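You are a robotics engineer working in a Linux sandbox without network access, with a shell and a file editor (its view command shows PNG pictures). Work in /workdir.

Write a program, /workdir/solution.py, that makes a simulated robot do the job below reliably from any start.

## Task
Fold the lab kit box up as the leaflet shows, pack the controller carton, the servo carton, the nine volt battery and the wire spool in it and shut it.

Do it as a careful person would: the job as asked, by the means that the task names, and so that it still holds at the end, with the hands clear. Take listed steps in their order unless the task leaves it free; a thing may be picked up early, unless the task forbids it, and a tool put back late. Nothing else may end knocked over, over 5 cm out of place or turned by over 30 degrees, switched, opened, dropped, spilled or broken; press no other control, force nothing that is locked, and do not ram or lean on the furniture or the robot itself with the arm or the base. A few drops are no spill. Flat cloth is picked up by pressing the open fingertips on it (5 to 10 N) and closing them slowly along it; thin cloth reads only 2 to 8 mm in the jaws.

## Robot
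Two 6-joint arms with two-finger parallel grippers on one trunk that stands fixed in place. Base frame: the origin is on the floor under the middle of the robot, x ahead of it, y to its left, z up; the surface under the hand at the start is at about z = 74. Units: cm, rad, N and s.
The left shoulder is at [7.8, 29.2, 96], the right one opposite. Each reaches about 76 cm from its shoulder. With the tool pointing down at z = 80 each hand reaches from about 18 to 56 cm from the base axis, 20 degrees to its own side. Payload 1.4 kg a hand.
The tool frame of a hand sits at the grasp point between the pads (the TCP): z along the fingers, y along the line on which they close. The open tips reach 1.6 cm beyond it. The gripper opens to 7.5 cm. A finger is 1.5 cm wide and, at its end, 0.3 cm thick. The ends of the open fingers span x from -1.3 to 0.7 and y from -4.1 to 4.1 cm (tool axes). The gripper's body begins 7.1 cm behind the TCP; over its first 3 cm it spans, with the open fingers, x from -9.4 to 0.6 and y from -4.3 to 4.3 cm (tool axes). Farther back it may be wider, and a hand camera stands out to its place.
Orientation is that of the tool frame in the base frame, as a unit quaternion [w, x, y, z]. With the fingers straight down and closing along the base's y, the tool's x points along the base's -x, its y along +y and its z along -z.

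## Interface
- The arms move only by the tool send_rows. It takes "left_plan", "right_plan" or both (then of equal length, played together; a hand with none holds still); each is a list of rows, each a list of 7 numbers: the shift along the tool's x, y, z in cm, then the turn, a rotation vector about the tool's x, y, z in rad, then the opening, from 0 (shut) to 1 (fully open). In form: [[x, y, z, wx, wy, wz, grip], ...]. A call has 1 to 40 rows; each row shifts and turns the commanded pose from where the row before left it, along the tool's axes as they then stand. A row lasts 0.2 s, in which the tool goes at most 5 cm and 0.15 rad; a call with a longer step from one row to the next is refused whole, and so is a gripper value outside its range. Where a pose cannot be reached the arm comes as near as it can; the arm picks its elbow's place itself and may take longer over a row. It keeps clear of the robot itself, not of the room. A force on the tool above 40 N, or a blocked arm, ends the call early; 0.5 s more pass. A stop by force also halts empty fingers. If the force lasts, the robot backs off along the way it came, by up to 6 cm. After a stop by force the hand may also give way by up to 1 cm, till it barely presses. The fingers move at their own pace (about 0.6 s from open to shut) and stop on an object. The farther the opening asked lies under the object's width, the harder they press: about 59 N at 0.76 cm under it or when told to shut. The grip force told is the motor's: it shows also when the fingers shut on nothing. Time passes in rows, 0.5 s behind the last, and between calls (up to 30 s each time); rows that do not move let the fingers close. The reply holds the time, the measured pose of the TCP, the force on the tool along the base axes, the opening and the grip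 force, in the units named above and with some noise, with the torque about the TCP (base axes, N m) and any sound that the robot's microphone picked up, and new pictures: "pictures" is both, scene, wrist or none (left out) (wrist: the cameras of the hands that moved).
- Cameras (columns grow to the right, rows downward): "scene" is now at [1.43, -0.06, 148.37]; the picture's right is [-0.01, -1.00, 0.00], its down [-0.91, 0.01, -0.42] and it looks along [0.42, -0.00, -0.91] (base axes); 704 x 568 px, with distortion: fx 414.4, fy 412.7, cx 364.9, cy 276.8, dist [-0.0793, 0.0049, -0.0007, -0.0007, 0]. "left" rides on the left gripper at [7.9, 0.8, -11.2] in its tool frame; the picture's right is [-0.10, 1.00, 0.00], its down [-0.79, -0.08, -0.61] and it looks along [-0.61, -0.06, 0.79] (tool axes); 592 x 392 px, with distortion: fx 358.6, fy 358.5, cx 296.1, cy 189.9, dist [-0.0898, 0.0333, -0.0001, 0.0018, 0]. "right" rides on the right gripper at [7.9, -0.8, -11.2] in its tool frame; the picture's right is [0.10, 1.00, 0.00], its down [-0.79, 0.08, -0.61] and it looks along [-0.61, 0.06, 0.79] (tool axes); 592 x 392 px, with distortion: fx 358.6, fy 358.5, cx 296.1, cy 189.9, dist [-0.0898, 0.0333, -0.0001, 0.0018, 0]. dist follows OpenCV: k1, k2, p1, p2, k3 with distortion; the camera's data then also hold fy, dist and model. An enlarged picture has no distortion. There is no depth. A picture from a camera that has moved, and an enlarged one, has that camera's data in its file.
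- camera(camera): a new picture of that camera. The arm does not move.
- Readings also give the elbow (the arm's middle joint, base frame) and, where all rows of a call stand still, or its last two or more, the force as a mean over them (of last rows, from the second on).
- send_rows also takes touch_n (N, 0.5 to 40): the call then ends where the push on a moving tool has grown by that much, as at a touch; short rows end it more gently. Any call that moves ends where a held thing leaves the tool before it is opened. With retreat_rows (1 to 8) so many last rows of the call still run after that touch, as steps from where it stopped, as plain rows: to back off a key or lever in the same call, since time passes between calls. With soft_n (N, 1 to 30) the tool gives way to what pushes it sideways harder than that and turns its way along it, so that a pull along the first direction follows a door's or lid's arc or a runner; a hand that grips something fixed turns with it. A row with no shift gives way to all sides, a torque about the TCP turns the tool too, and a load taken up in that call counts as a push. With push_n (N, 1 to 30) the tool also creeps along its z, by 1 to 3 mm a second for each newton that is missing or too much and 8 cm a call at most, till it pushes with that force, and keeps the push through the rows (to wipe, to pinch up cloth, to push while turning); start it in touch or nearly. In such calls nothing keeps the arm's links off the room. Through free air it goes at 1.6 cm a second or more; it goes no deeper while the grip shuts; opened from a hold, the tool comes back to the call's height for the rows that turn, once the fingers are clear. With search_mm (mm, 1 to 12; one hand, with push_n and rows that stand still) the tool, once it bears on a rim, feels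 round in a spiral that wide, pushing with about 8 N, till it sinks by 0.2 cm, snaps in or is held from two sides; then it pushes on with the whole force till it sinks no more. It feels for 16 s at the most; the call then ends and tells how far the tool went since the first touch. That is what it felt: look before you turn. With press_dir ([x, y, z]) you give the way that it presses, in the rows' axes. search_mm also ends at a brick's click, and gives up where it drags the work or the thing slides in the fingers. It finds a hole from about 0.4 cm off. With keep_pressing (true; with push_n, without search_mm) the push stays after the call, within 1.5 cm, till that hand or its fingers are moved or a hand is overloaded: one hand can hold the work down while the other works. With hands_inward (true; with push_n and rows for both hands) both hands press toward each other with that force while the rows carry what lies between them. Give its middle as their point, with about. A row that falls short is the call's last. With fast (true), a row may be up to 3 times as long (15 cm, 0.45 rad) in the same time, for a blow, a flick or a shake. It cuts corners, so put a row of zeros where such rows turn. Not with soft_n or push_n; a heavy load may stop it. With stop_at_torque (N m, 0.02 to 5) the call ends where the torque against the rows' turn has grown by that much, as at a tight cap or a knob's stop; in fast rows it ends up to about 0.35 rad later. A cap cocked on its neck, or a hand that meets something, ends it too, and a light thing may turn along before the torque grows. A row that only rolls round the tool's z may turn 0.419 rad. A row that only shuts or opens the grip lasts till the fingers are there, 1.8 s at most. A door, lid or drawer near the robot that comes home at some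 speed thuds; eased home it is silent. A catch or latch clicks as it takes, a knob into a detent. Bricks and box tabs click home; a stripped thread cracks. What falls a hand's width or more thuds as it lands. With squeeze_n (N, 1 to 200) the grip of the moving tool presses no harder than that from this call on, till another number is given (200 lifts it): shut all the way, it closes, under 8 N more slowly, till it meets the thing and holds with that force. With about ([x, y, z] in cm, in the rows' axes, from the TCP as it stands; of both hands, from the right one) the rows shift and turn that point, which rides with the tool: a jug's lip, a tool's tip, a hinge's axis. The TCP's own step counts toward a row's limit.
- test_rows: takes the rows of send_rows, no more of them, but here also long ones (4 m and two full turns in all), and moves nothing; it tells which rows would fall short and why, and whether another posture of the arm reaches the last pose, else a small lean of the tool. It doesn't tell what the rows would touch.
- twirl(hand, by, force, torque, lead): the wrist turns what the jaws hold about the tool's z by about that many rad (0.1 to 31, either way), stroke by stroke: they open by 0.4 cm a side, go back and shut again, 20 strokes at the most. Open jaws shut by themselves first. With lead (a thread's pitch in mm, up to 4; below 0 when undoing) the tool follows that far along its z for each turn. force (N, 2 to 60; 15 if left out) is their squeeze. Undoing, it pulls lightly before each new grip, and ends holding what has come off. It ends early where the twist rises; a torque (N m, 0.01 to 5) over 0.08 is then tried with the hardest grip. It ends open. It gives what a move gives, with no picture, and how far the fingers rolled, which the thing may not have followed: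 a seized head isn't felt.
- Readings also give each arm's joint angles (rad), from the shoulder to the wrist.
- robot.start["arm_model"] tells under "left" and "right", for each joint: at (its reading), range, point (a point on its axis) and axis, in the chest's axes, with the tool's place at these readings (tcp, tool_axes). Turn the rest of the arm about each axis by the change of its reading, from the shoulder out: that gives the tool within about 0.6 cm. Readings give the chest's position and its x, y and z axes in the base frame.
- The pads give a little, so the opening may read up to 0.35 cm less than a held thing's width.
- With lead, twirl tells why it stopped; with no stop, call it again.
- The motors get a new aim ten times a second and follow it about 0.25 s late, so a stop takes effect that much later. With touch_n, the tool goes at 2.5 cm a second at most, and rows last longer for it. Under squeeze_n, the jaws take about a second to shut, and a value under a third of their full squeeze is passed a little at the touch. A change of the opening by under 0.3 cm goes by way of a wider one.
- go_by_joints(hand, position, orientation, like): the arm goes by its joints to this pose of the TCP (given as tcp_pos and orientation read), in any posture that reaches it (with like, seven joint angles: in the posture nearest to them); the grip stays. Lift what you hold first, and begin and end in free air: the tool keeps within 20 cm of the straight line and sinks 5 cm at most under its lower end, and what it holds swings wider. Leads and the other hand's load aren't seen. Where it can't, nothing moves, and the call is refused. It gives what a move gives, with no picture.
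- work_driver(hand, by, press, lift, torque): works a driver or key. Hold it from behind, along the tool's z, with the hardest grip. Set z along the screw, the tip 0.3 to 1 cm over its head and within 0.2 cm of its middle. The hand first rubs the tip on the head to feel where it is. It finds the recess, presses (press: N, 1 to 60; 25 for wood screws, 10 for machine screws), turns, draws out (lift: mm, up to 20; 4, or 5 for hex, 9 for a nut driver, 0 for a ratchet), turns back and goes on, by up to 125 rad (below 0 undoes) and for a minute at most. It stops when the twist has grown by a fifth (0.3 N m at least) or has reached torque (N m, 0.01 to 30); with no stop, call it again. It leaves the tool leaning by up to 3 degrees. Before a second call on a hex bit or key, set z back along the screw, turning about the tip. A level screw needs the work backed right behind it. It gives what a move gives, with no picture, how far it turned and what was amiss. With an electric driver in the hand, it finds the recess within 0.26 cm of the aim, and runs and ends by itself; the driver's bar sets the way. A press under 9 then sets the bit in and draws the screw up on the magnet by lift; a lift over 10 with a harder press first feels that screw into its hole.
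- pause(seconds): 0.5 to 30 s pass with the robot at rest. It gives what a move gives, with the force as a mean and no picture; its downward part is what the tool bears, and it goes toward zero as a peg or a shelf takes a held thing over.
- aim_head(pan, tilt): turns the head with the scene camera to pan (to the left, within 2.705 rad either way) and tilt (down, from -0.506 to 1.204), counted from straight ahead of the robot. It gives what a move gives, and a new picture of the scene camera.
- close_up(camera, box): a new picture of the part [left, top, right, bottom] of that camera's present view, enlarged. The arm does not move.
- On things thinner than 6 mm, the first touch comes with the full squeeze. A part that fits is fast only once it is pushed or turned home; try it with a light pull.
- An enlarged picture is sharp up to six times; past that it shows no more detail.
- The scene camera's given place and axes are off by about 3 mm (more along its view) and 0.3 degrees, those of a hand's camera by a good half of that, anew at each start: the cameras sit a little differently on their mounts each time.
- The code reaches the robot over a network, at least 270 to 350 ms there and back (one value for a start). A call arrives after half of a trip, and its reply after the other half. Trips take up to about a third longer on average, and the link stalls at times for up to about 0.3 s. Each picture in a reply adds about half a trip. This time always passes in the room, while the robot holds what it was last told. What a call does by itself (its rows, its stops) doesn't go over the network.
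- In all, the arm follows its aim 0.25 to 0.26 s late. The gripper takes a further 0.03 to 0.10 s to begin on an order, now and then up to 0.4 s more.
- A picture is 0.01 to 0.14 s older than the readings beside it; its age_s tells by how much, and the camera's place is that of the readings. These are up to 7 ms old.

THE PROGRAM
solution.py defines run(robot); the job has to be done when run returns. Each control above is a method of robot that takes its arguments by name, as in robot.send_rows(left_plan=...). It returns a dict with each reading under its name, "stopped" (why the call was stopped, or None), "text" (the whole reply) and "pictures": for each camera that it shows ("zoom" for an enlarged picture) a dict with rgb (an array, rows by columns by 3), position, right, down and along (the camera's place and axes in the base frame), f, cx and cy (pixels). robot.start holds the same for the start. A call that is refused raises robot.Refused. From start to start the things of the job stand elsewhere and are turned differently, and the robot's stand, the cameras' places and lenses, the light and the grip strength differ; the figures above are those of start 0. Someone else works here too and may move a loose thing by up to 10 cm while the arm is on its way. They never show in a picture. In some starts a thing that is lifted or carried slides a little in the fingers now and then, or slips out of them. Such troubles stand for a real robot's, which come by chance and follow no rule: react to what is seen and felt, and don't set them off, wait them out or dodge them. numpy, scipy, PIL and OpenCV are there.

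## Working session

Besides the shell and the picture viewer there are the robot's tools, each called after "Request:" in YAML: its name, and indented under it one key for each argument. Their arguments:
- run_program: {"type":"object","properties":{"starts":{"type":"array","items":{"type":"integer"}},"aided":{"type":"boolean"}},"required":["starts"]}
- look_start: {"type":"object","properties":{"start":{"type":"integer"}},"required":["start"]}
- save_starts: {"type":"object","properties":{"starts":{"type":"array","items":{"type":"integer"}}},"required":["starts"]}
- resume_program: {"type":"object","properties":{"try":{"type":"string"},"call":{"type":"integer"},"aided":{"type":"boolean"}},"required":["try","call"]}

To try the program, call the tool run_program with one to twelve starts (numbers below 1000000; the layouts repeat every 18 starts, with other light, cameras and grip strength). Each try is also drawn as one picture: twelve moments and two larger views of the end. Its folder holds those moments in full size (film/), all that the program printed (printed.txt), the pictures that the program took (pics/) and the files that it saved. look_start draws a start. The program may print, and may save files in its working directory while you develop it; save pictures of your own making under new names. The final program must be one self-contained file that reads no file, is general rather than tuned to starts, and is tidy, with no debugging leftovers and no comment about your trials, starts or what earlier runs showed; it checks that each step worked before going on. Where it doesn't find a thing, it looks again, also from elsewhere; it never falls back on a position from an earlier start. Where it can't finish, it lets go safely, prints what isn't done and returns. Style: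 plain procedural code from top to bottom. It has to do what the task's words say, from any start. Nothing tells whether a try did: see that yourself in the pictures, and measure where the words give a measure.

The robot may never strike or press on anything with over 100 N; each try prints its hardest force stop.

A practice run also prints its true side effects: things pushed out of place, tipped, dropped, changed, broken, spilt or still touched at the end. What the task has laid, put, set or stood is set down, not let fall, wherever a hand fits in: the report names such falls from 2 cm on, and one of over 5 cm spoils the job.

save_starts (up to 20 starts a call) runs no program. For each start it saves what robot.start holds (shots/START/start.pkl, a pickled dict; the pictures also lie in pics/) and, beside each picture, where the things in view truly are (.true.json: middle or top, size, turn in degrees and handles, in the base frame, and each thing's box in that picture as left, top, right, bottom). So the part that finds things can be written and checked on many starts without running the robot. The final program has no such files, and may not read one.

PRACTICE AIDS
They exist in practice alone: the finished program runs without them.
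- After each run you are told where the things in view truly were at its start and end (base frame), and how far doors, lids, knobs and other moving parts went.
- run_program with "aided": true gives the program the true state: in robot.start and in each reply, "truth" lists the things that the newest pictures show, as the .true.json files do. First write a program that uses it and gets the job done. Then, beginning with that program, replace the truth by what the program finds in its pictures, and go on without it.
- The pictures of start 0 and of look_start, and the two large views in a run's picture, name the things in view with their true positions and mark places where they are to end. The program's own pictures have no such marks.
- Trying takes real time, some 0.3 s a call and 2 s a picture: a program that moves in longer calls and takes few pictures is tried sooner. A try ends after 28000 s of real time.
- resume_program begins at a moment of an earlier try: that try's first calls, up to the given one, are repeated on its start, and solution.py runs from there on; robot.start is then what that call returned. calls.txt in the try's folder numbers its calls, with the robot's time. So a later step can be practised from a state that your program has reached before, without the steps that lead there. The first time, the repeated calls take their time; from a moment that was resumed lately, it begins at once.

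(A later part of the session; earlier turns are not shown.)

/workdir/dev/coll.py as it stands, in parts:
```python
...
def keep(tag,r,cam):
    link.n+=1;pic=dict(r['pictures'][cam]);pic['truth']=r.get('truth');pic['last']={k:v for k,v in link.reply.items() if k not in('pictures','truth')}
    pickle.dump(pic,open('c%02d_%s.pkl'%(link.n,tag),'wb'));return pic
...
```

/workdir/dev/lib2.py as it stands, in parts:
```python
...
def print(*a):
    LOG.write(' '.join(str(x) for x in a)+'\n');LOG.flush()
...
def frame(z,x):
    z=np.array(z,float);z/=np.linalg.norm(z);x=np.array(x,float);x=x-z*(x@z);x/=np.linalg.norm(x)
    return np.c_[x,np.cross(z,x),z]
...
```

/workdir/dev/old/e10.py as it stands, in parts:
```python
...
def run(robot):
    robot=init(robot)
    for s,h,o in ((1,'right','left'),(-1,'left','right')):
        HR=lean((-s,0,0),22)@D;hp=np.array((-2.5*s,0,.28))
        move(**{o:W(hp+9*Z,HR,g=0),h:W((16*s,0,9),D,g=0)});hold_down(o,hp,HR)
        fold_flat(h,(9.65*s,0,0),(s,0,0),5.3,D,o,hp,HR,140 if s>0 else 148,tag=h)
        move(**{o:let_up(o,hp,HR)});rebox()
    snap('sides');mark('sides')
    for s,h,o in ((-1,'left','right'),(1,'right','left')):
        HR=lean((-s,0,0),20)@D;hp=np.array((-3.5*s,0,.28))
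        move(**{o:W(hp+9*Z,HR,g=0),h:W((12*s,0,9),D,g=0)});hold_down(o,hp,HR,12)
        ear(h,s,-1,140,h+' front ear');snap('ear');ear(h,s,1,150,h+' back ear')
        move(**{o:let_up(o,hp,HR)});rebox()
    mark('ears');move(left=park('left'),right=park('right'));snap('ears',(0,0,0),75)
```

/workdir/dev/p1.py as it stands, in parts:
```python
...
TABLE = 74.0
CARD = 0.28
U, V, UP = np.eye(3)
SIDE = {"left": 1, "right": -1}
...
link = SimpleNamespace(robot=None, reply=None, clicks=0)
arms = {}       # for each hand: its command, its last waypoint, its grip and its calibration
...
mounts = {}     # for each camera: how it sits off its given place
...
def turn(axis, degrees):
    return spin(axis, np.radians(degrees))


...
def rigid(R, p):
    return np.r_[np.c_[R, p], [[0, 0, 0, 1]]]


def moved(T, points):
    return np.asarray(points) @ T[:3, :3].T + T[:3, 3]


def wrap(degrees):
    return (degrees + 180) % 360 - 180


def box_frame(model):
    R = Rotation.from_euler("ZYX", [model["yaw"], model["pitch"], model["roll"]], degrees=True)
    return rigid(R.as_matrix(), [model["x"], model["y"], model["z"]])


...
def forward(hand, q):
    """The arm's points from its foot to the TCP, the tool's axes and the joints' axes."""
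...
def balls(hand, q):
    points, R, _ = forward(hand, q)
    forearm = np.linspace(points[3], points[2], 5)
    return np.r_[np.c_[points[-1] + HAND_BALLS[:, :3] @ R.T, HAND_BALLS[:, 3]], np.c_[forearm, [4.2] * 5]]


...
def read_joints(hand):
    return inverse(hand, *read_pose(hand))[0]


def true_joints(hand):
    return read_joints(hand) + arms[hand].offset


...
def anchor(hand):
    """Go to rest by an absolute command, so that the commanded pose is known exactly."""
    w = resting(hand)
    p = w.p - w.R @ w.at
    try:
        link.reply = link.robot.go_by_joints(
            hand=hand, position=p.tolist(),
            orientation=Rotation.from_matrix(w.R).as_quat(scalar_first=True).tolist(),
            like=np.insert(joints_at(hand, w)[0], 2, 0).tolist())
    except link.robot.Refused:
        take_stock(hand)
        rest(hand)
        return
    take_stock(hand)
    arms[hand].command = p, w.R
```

View /tmp/a.png

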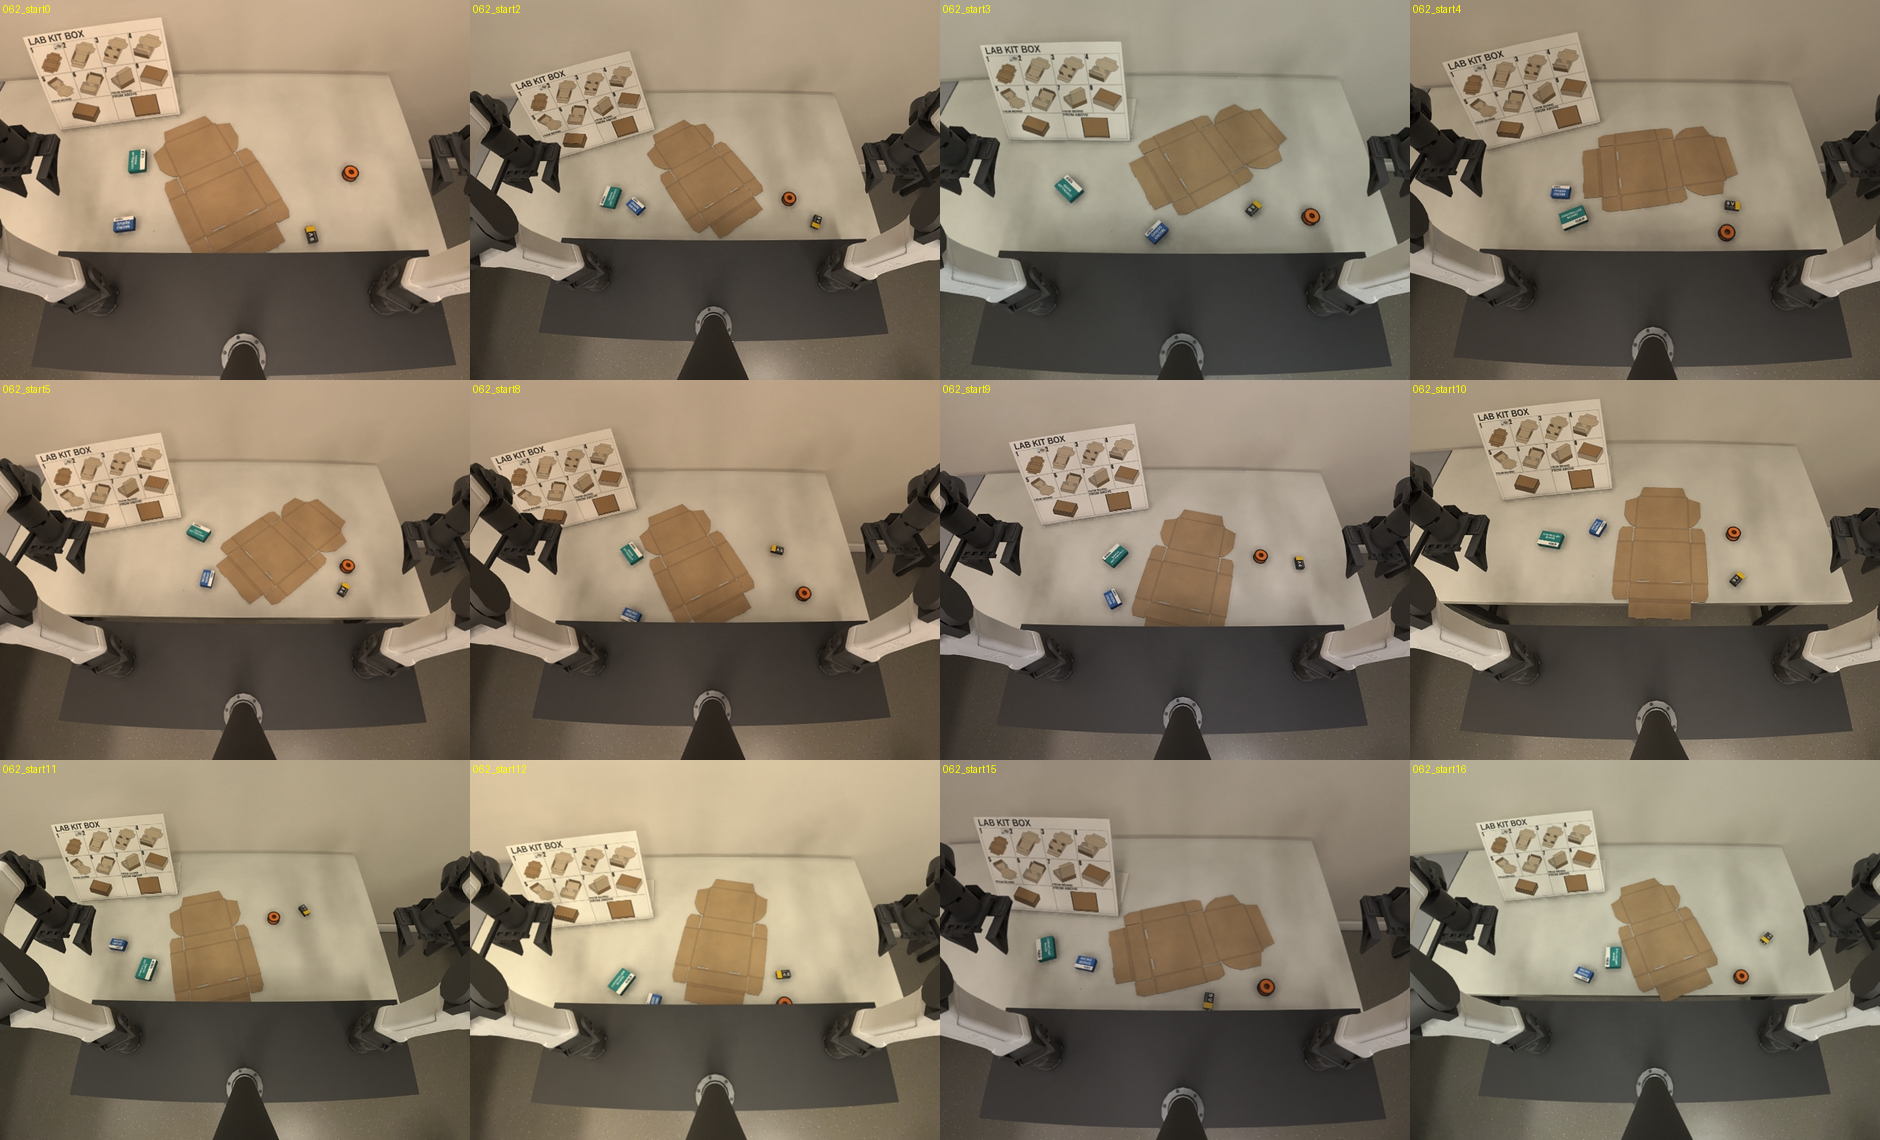

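View /tmp/b.png

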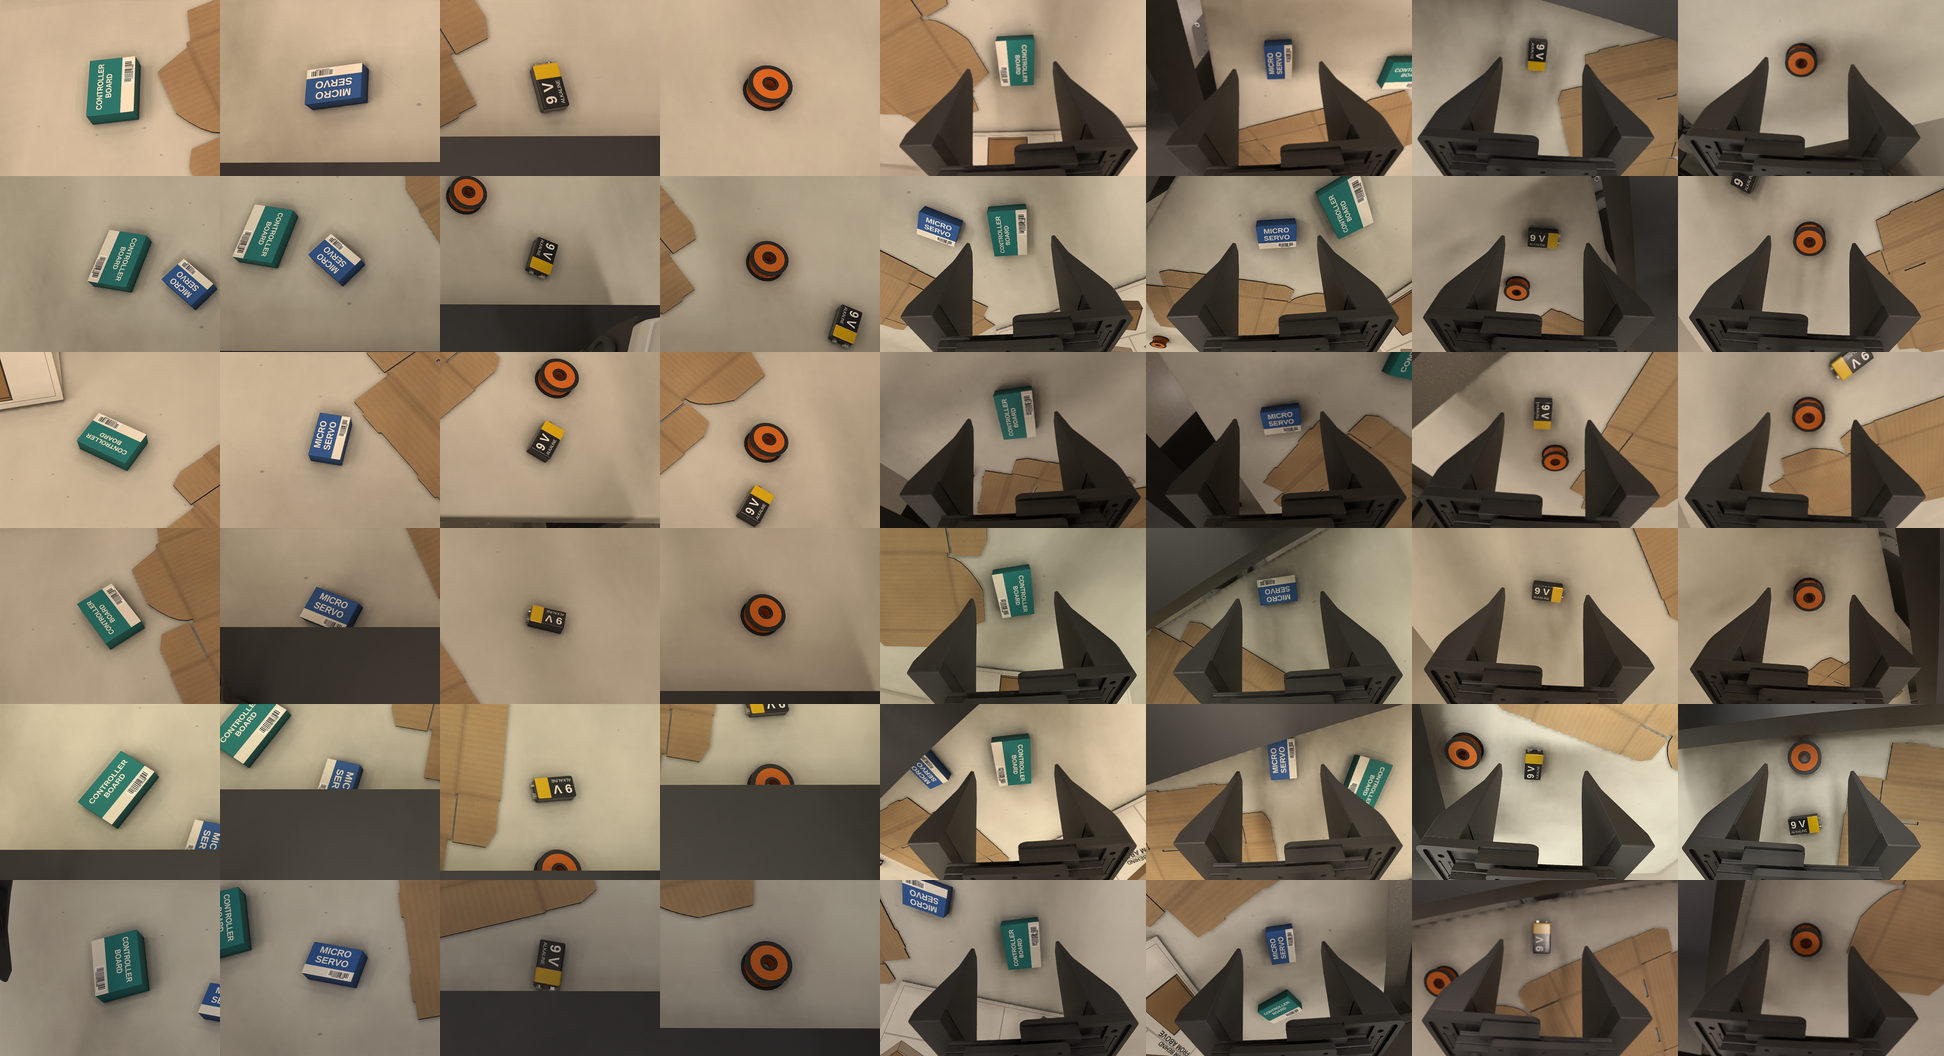

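```bash
cd /workdir/dev; cat > p2.py <<'E'


# ---------------------------------------------------------------- the box's shape

def mirrored(points, s):
    return [(s * u, v) for u, v in points]


def whole(points):
    return points + mirrored(points, -1)


def blank_panels():
    """For each panel: the one it hangs on, a point of its crease, the way it extends, its corners."""
    panels = {
        "floor": (None, (0, 0), V, whole([(9.65, -7.65), (9.65, 7.65)])),
        "front": ("floor", (0, -7.65), -V, whole([(9.72, -7.65), (9.72, -12.97)])),
        "rim": ("front", (0, -12.97), -V, whole([(9.6, -12.97), (9.4, -13.64)])),
        "inner": ("rim", (0, -13.64), -V, whole([(9.38, -13.64), (9.1, -18.8)])),
        "back": ("floor", (0, 7.65), V, whole([(9.72, 7.65), (9.72, 12.97)])),
        "lid": ("back", (0, 12.97), V, whole([(9.3, 12.97), (9.2, 27.29)])),
        "flap": ("lid", (0, 27.29), V, whole([(8.7, 27.29), (7.59, 31.92)])),
    }
    ear = [(10, 7.31), (14.8, 7.31), (14.8, 11.5), (13.85, 13.38), (10, 13.38)]
    wing = [(9.19, 26.8), (13.74, 25), (13.74, 18.55), (12.9, 16.9), (11.85, 15.3), (10.9, 14.3), (9.19, 13.6)]
    for name, s in (("left", -1), ("right", 1)):
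        side = name + " side"
        panels[side] = ("floor", (9.65 * s, 0), s * U, mirrored(product((9.65, 14.97), (-7.45, 7.45)), s))
        panels[name + " back ear"] = (side, (0, 7.31), V, mirrored(ear, s))
        panels[name + " front ear"] = (side, (0, -7.31), -V, mirrored([(u, -v) for u, v in ear], s))
        panels[name + " wing"] = ("lid", (9.19 * s, 0), s * U, mirrored(wing, s))
        panels[name + " tab"] = ("inner", (0, -18.8), -V, mirrored(product((3.6, 7.1), (-18.8, -19.13)), s))
    return panels


PANELS = blank_panels()
POSE = ("x", "y", "yaw")


def panel_frames(model):
    """For each panel, the motion from the flat blank's coordinates to the base frame."""
    frames = {}
    for name, (parent, crease, way, _) in PANELS.items():
        R = turn(np.cross(way, UP), model.get(name, 0))
        pivot = np.r_[crease, CARD / 2]
        frames[name] = (frames[parent] if parent else box_frame(model)) @ rigid(R, pivot - R @ pivot)
    return frames


def slab(corners, height):
    return np.array([(u, v, z) for u, v in corners for z in (0, height)])


def box_parts(model):
    return [moved(T, slab(PANELS[name][3], CARD)) for name, T in panel_frames(model).items()]


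# ---------------------------------------------------------------- pictures

def twist(x):
    return rigid(Rotation.from_rotvec(x[3:]).as_matrix(), x[:3])


def tool_frame(hand, q):
    points, R, _ = forward(hand, q)
    return rigid(R, points[-1])


def as_view(picture, camera):
    """A picture without distortion, with the camera's pose as told and as calibrated."""
    K = np.array([[picture["f"], 0, picture["cx"]], [0, picture.get("fy", picture["f"]), picture["cy"]], [0, 0, 1]])
    rgb = np.asarray(picture["rgb"])
    if "dist" in picture:
        rgb = cv2.undistort(rgb, K, np.array(picture["dist"], float))
    axes = Rotation.from_matrix(np.c_[picture["right"], picture["down"], picture["along"]])
    view = SimpleNamespace(rgb=rgb, K=K, camera=camera, told=rigid(axes.as_matrix(), picture["position"]),
                           q=read_joints(camera) if camera in SIDE else None)
    view.pose = camera_pose(view, mounts[camera], arms[camera].offset if camera in SIDE else None)
    return view


def camera_pose(view, mount, offset):
    pose = view.told @ twist(mount)
    if view.q is None:
        return pose
    return tool_frame(view.camera, view.q + offset) @ np.linalg.inv(tool_frame(view.camera, view.q)) @ pose


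def shoot(camera):
    return as_view(link.robot.camera(camera=camera)["pictures"][camera], camera)


def project(view, points):
    seen = (np.asarray(points) - view.pose[:3, 3]) @ view.pose[:3, :3] @ view.K.T
    return seen[..., :2] / np.maximum(seen[..., 2:], 1)


def on_level(view, pixel, z):
    ray = view.pose[:3, :3] @ np.linalg.solve(view.K, np.r_[pixel, 1])
    return view.pose[:3, 3] + ray * (z - view.pose[2, 3]) / ray[2]


def close_up(points, margin):
    """An enlarged scene picture of these points and a margin (pixels) round them."""
    pixels = project(link.scene, points)
    limit = link.scene.rgb.shape[1::-1]
    corners = np.r_[np.clip(pixels.min(axis=0) - margin, 0, np.subtract(limit, 40)),
                    np.clip(pixels.max(axis=0) + margin, 40, limit)]
    reply = link.robot.close_up(camera="scene", box=corners.astype(int).tolist())
    return as_view(reply["pictures"]["zoom"], "scene")


def from_above(view, image, middle, half, cell, z):
    """The image laid out on the level z: rows run along x, columns along y."""
    steps = np.arange(-half, half + cell / 2, cell)
    x, y = np.meshgrid(middle[0] + steps, middle[1] + steps, indexing="ij")
    pixels = project(view, np.dstack([x, y, np.full_like(x, z)])).astype(np.float32)
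    return cv2.remap(image, pixels[..., 0], pixels[..., 1], cv2.INTER_LINEAR)


def colours(view):
    """Logs of the picture's red, green and blue, counted from the pale table's."""
    logs = np.log(cv2.GaussianBlur(view.rgb.astype(np.float32), (0, 0), 0.8) + 3)
    sample = logs[::4, ::4].reshape(-1, 3)
    warmth = sample[:, 0] - sample[:, 2]
    lit = sample[:, 1] > np.percentile(sample[:, 1], 90) - 0.45
    pale = lit & (warmth < np.percentile(warmth[lit], 15) + 0.2)
    return logs - np.median(sample[pale], axis=0)


def grown(mask, pixels):
    return cv2.dilate(mask.astype(np.uint8), np.ones((2 * pixels + 1,) * 2)) > 0


def card_map(view):
    """How much each pixel is card (0 to 1), and whether the picture can tell there."""
    logs = colours(view)
    warmth = logs[..., 0] - logs[..., 2]
    brown = (warmth > 0.25) & (logs[..., 1] > -1)
    card = np.clip((warmth / np.median(warmth[brown] if brown.any() else 0.5) - 0.2) / 0.6, 0, 1)
    dark = (logs[..., 1] < -0.6) & (card < 0.7) | (logs[..., 1] < -1.4) | (logs[..., 0] - logs[..., 1] < -0.3)
    hidden = grown(~grown(~dark, 2), 4)
    if view.camera == "scene":
        cover = np.zeros(card.shape, np.uint8)
        for hand in SIDE:
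            for *centre, radius in balls(hand, true_joints(hand))[7:]:
                size = view.K[0, 0] * (radius + 0.5) / np.linalg.norm(centre - view.pose[:3, 3])
                cv2.circle(cover, np.clip(project(view, centre), -1e4, 1e4).astype(int).tolist(), int(size), 1, -1)
        hidden |= cover > 0
    return card, (~hidden).astype(np.float32)


def outline_image(view, parts, shrink=1):
    """How much of each pixel, in a picture shrunk so many times, the convex parts cover."""
    height, width = np.array(view.rgb.shape[:2]) // shrink
    canvas = np.zeros((4 * height, 4 * width), np.uint8)
    for part in parts:
        corners = ((project(view, part) + 0.5) * 4 / shrink - 0.5) * 8
        cv2.fillConvexPoly(canvas, cv2.convexHull(np.clip(corners, -2e5, 2e5).astype(np.int32)), 255, shift=3)
    return cv2.resize(canvas, (width, height), interpolation=cv2.INTER_AREA).astype(np.float32) / 255


# ---------------------------------------------------------------- finding the box

def find_blank(view):
    """The pose of the flat blank, by trying all places and turns on the table."""
    card, known = card_map(view)
    middle, half, cell = np.array([45, 0]), 70, 0.5
    table = from_above(view, (2 * card - 1) * known, middle, half, cell, TABLE)
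    tries = []
    for yaw in range(-180, 180, 5):
        model = dict(x=0, y=0, z=0, yaw=yaw, pitch=0, roll=0)
        shape = np.zeros((141, 141), np.float32)
        for part in box_parts(model):
            cv2.fillConvexPoly(shape, cv2.convexHull(np.round(part[:, 1::-1] / cell + 70).astype(np.int32)), 1)
        _, score, _, place = cv2.minMaxLoc(cv2.matchTemplate(table, shape / shape.sum(), cv2.TM_CCORR))
        tries.append((score, *(middle - half + cell * (np.array(place[::-1]) + 70)), yaw))
    score, x, y, yaw = max(tries)
    return dict(x=x, y=y, z=TABLE, yaw=yaw, pitch=0, roll=0) if score > 0.5 else None


def fit_box(view, guess, free, scanned=()):
    """Adjust the free numbers of the model till its outline covers the card in the view.

    The angles named in `scanned` are first tried over their whole range. Returns the model,
    the share of it that is not borne out, and how firmly the view fixes each free number.
    """
    size = np.array(view.rgb.shape[1::-1]) // 2
    card, known = (cv2.resize(m[:2 * size[1], :2 * size[0]], size, interpolation=cv2.INTER_AREA)
                   for m in card_map(view))
    model = dict(guess)
    unit = np.array([0.1 if name in ("x", "y", "z") else 1.0 if name in PANELS else 0.4 for name in free])

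    def misfit(changes, blur=0):
        wrong = (outline_image(view, box_parts({**model, **changes}), 2) - card) * known
        return cv2.GaussianBlur(wrong, (0, 0), blur).ravel() if blur else wrong

    for blur in (12, 12, 12, 6, 6, 6, 3, 3, 1.5, 1.5, 1, 1):
        if blur == 6 or blur == 3:
            for name in scanned:
                model[name] = min(guess[name] + np.arange(-120, 61, 8), key=lambda angle: (
                    abs(misfit({name: angle})).sum() + 1.5 * abs(angle - guess[name])))
        steps = unit * max(1, blur / 2)
        J = np.stack([misfit({name: model[name] + h}, blur) - misfit({name: model[name] - h}, blur)
                      for name, h in zip(free, steps)], axis=1) / (2 * steps)
        firmness = J.T @ J
        pull = np.diag([0.01 * (name in PANELS) + 1e-3 for name in free]) / blur
        for name, change in zip(free, np.linalg.solve(firmness + pull, J.T @ misfit({}, blur))):
            model[name] -= change
    shape = outline_image(view, box_parts(model), 2) * known
    rim = cv2.dilate(shape, np.ones((13, 13)))
    return model, (abs(misfit({})) * rim).sum() / max(shape.sum(), 1), firmness
E
cat > tv.py <<'E'
import pickle,glob,time,sys
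exec(open('/workdir/dev/p1.py').read());exec(open('/workdir/dev/p2.py').read())
np.set_printoptions(precision=2,suppress=True,linewidth=200)
def reset():
    for h in SIDE: arms[h]=SimpleNamespace(offset=np.zeros(6))
    for c in ('left','right','scene'): mounts[c]=np.zeros(6)
def load(f,cam='scene'):
    p=pickle.load(open(f,'rb'));link.reply=p['last'];v=as_view(p,cam);v.T={t['name']:t for t in (p.get('truth') or p.get('reply',{}).get('truth',[]))};return v
def overlay(v,m):
    card,known=card_map(v);im=v.rgb.copy();im[known<.5]//=3;im[...,2]=np.maximum(im[...,2],(card*160).astype(np.uint8))
    o=outline_image(v,box_parts(m))>.5;im[grown(o,1)&~o]=(0,255,0);return im
def sheet(ims,cols,w=440):
    ims=[cv2.resize(i,(w,int(w*.8)),interpolation=cv2.INTER_AREA) for i in ims];ims+=[ims[0]*0]*(-len(ims)%cols)
    cv2.imwrite('/tmp/a.png',np.vstack([np.hstack(ims[i:i+cols]) for i in range(0,len(ims),cols)])[...,::-1])
RUNS=sorted(glob.glob('/workdir/runs/062_*'),key=lambda s:int(s.split('start')[1]))
E
cat > t2.py <<'E'
exec(open('tv.py').read());ims=[]
for r in RUNS:
    reset();t=time.time();v=load(r+'/c01_scene.pkl');m=find_blank(v);b=v.T['lab kit box'];t1=time.time()
    v=load(r+'/c02_blank.pkl');m2,bad,H=fit_box(v,m,POSE+('z','pitch','roll'))
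    e=lambda m:np.array([m['x']-b['centre'][0],m['y']-b['centre'][1],wrap(m['yaw']-b['yaw']),m['z']-74,m['pitch'],m['roll']])
    print(r[-7:],e(m)[:3],e(m2),'%.3f'%bad,1/np.sqrt(np.diag(H)),'%.1f %.1f'%(t1-t,time.time()-t1));ims.append(overlay(v,m2))
sheet(ims,4)
E
python3 t2.py
```

```text
_start0 [ 0.4 -0.3  3. ] [ 0.1   0.04  0.37  0.03 -0.16 -0.18] 0.008 [0.03 0.02 0.08 0.05 0.23 0.11] 0.5 1.4
_start2 [ 0.4 -0.2  1. ] [ 0.6  -0.1   0.28 -0.42  0.06  0.  ] 0.009 [0.03 0.03 0.11 0.06 0.3  0.14] 0.5 1.6
_start3 [0.3 0.1 1. ] [ 0.24  0.1   0.11 -0.45 -0.03 -0.09] 0.009 [0.02 0.03 0.09 0.04 0.18 0.11] 0.7 1.6
_start4 [-0.2  0.4  2. ] [-0.09  0.16  0.55 -0.63 -0.21 -0.04] 0.008 [0.02 0.03 0.09 0.04 0.18 0.13] 0.5 1.2
_start5 [0.2 0.  0. ] [ 0.17 -0.1  -0.48 -0.37  0.03 -0.16] 0.010 [0.03 0.03 0.1  0.05 0.26 0.13] 0.5 1.6
_start8 [0.4 0.4 2. ] [ 0.11  0.37  0.03 -0.17  0.34  0.12] 0.009 [0.04 0.03 0.1  0.06 0.33 0.15] 0.5 1.6
_start9 [-0.7  0.6 -2. ] [-0.32  0.09 -0.21 -0.19  0.2  -0.27] 0.009 [0.04 0.03 0.1  0.06 0.32 0.15] 0.7 1.6
start10 [ 0.9 -0.3 -3. ] [ 0.97 -0.69 -0.29 -0.14 -0.18  0.47] 0.008 [0.04 0.02 0.1  0.05 0.29 0.13] 0.6 1.6
start11 [ 0.2 -0.5  2. ] [ 0.39 -0.09  0.43 -0.4  -0.21  0.09] 0.009 [0.05 0.03 0.12 0.06 0.36 0.16] 0.8 1.4
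start12 [ 0.3 -0.4  0. ] [ 0.22 -0.36 -0.03 -0.12 -0.11  0.18] 0.009 [0.04 0.02 0.1  0.06 0.33 0.14] 0.7 1.3
start15 [0.5 0.2 1. ] [ 0.28  0.09 -0.13 -0.11 -0.04 -0.09] 0.009 [0.02 0.03 0.08 0.04 0.18 0.13] 0.6 1.4
start16 [ 0.2  0.  -1. ] [ 0.59 -0.23 -0.03 -0.77 -0.08 -0.09] 0.009 [0.04 0.03 0.11 0.06 0.31 0.15] 0.7 1.4
```

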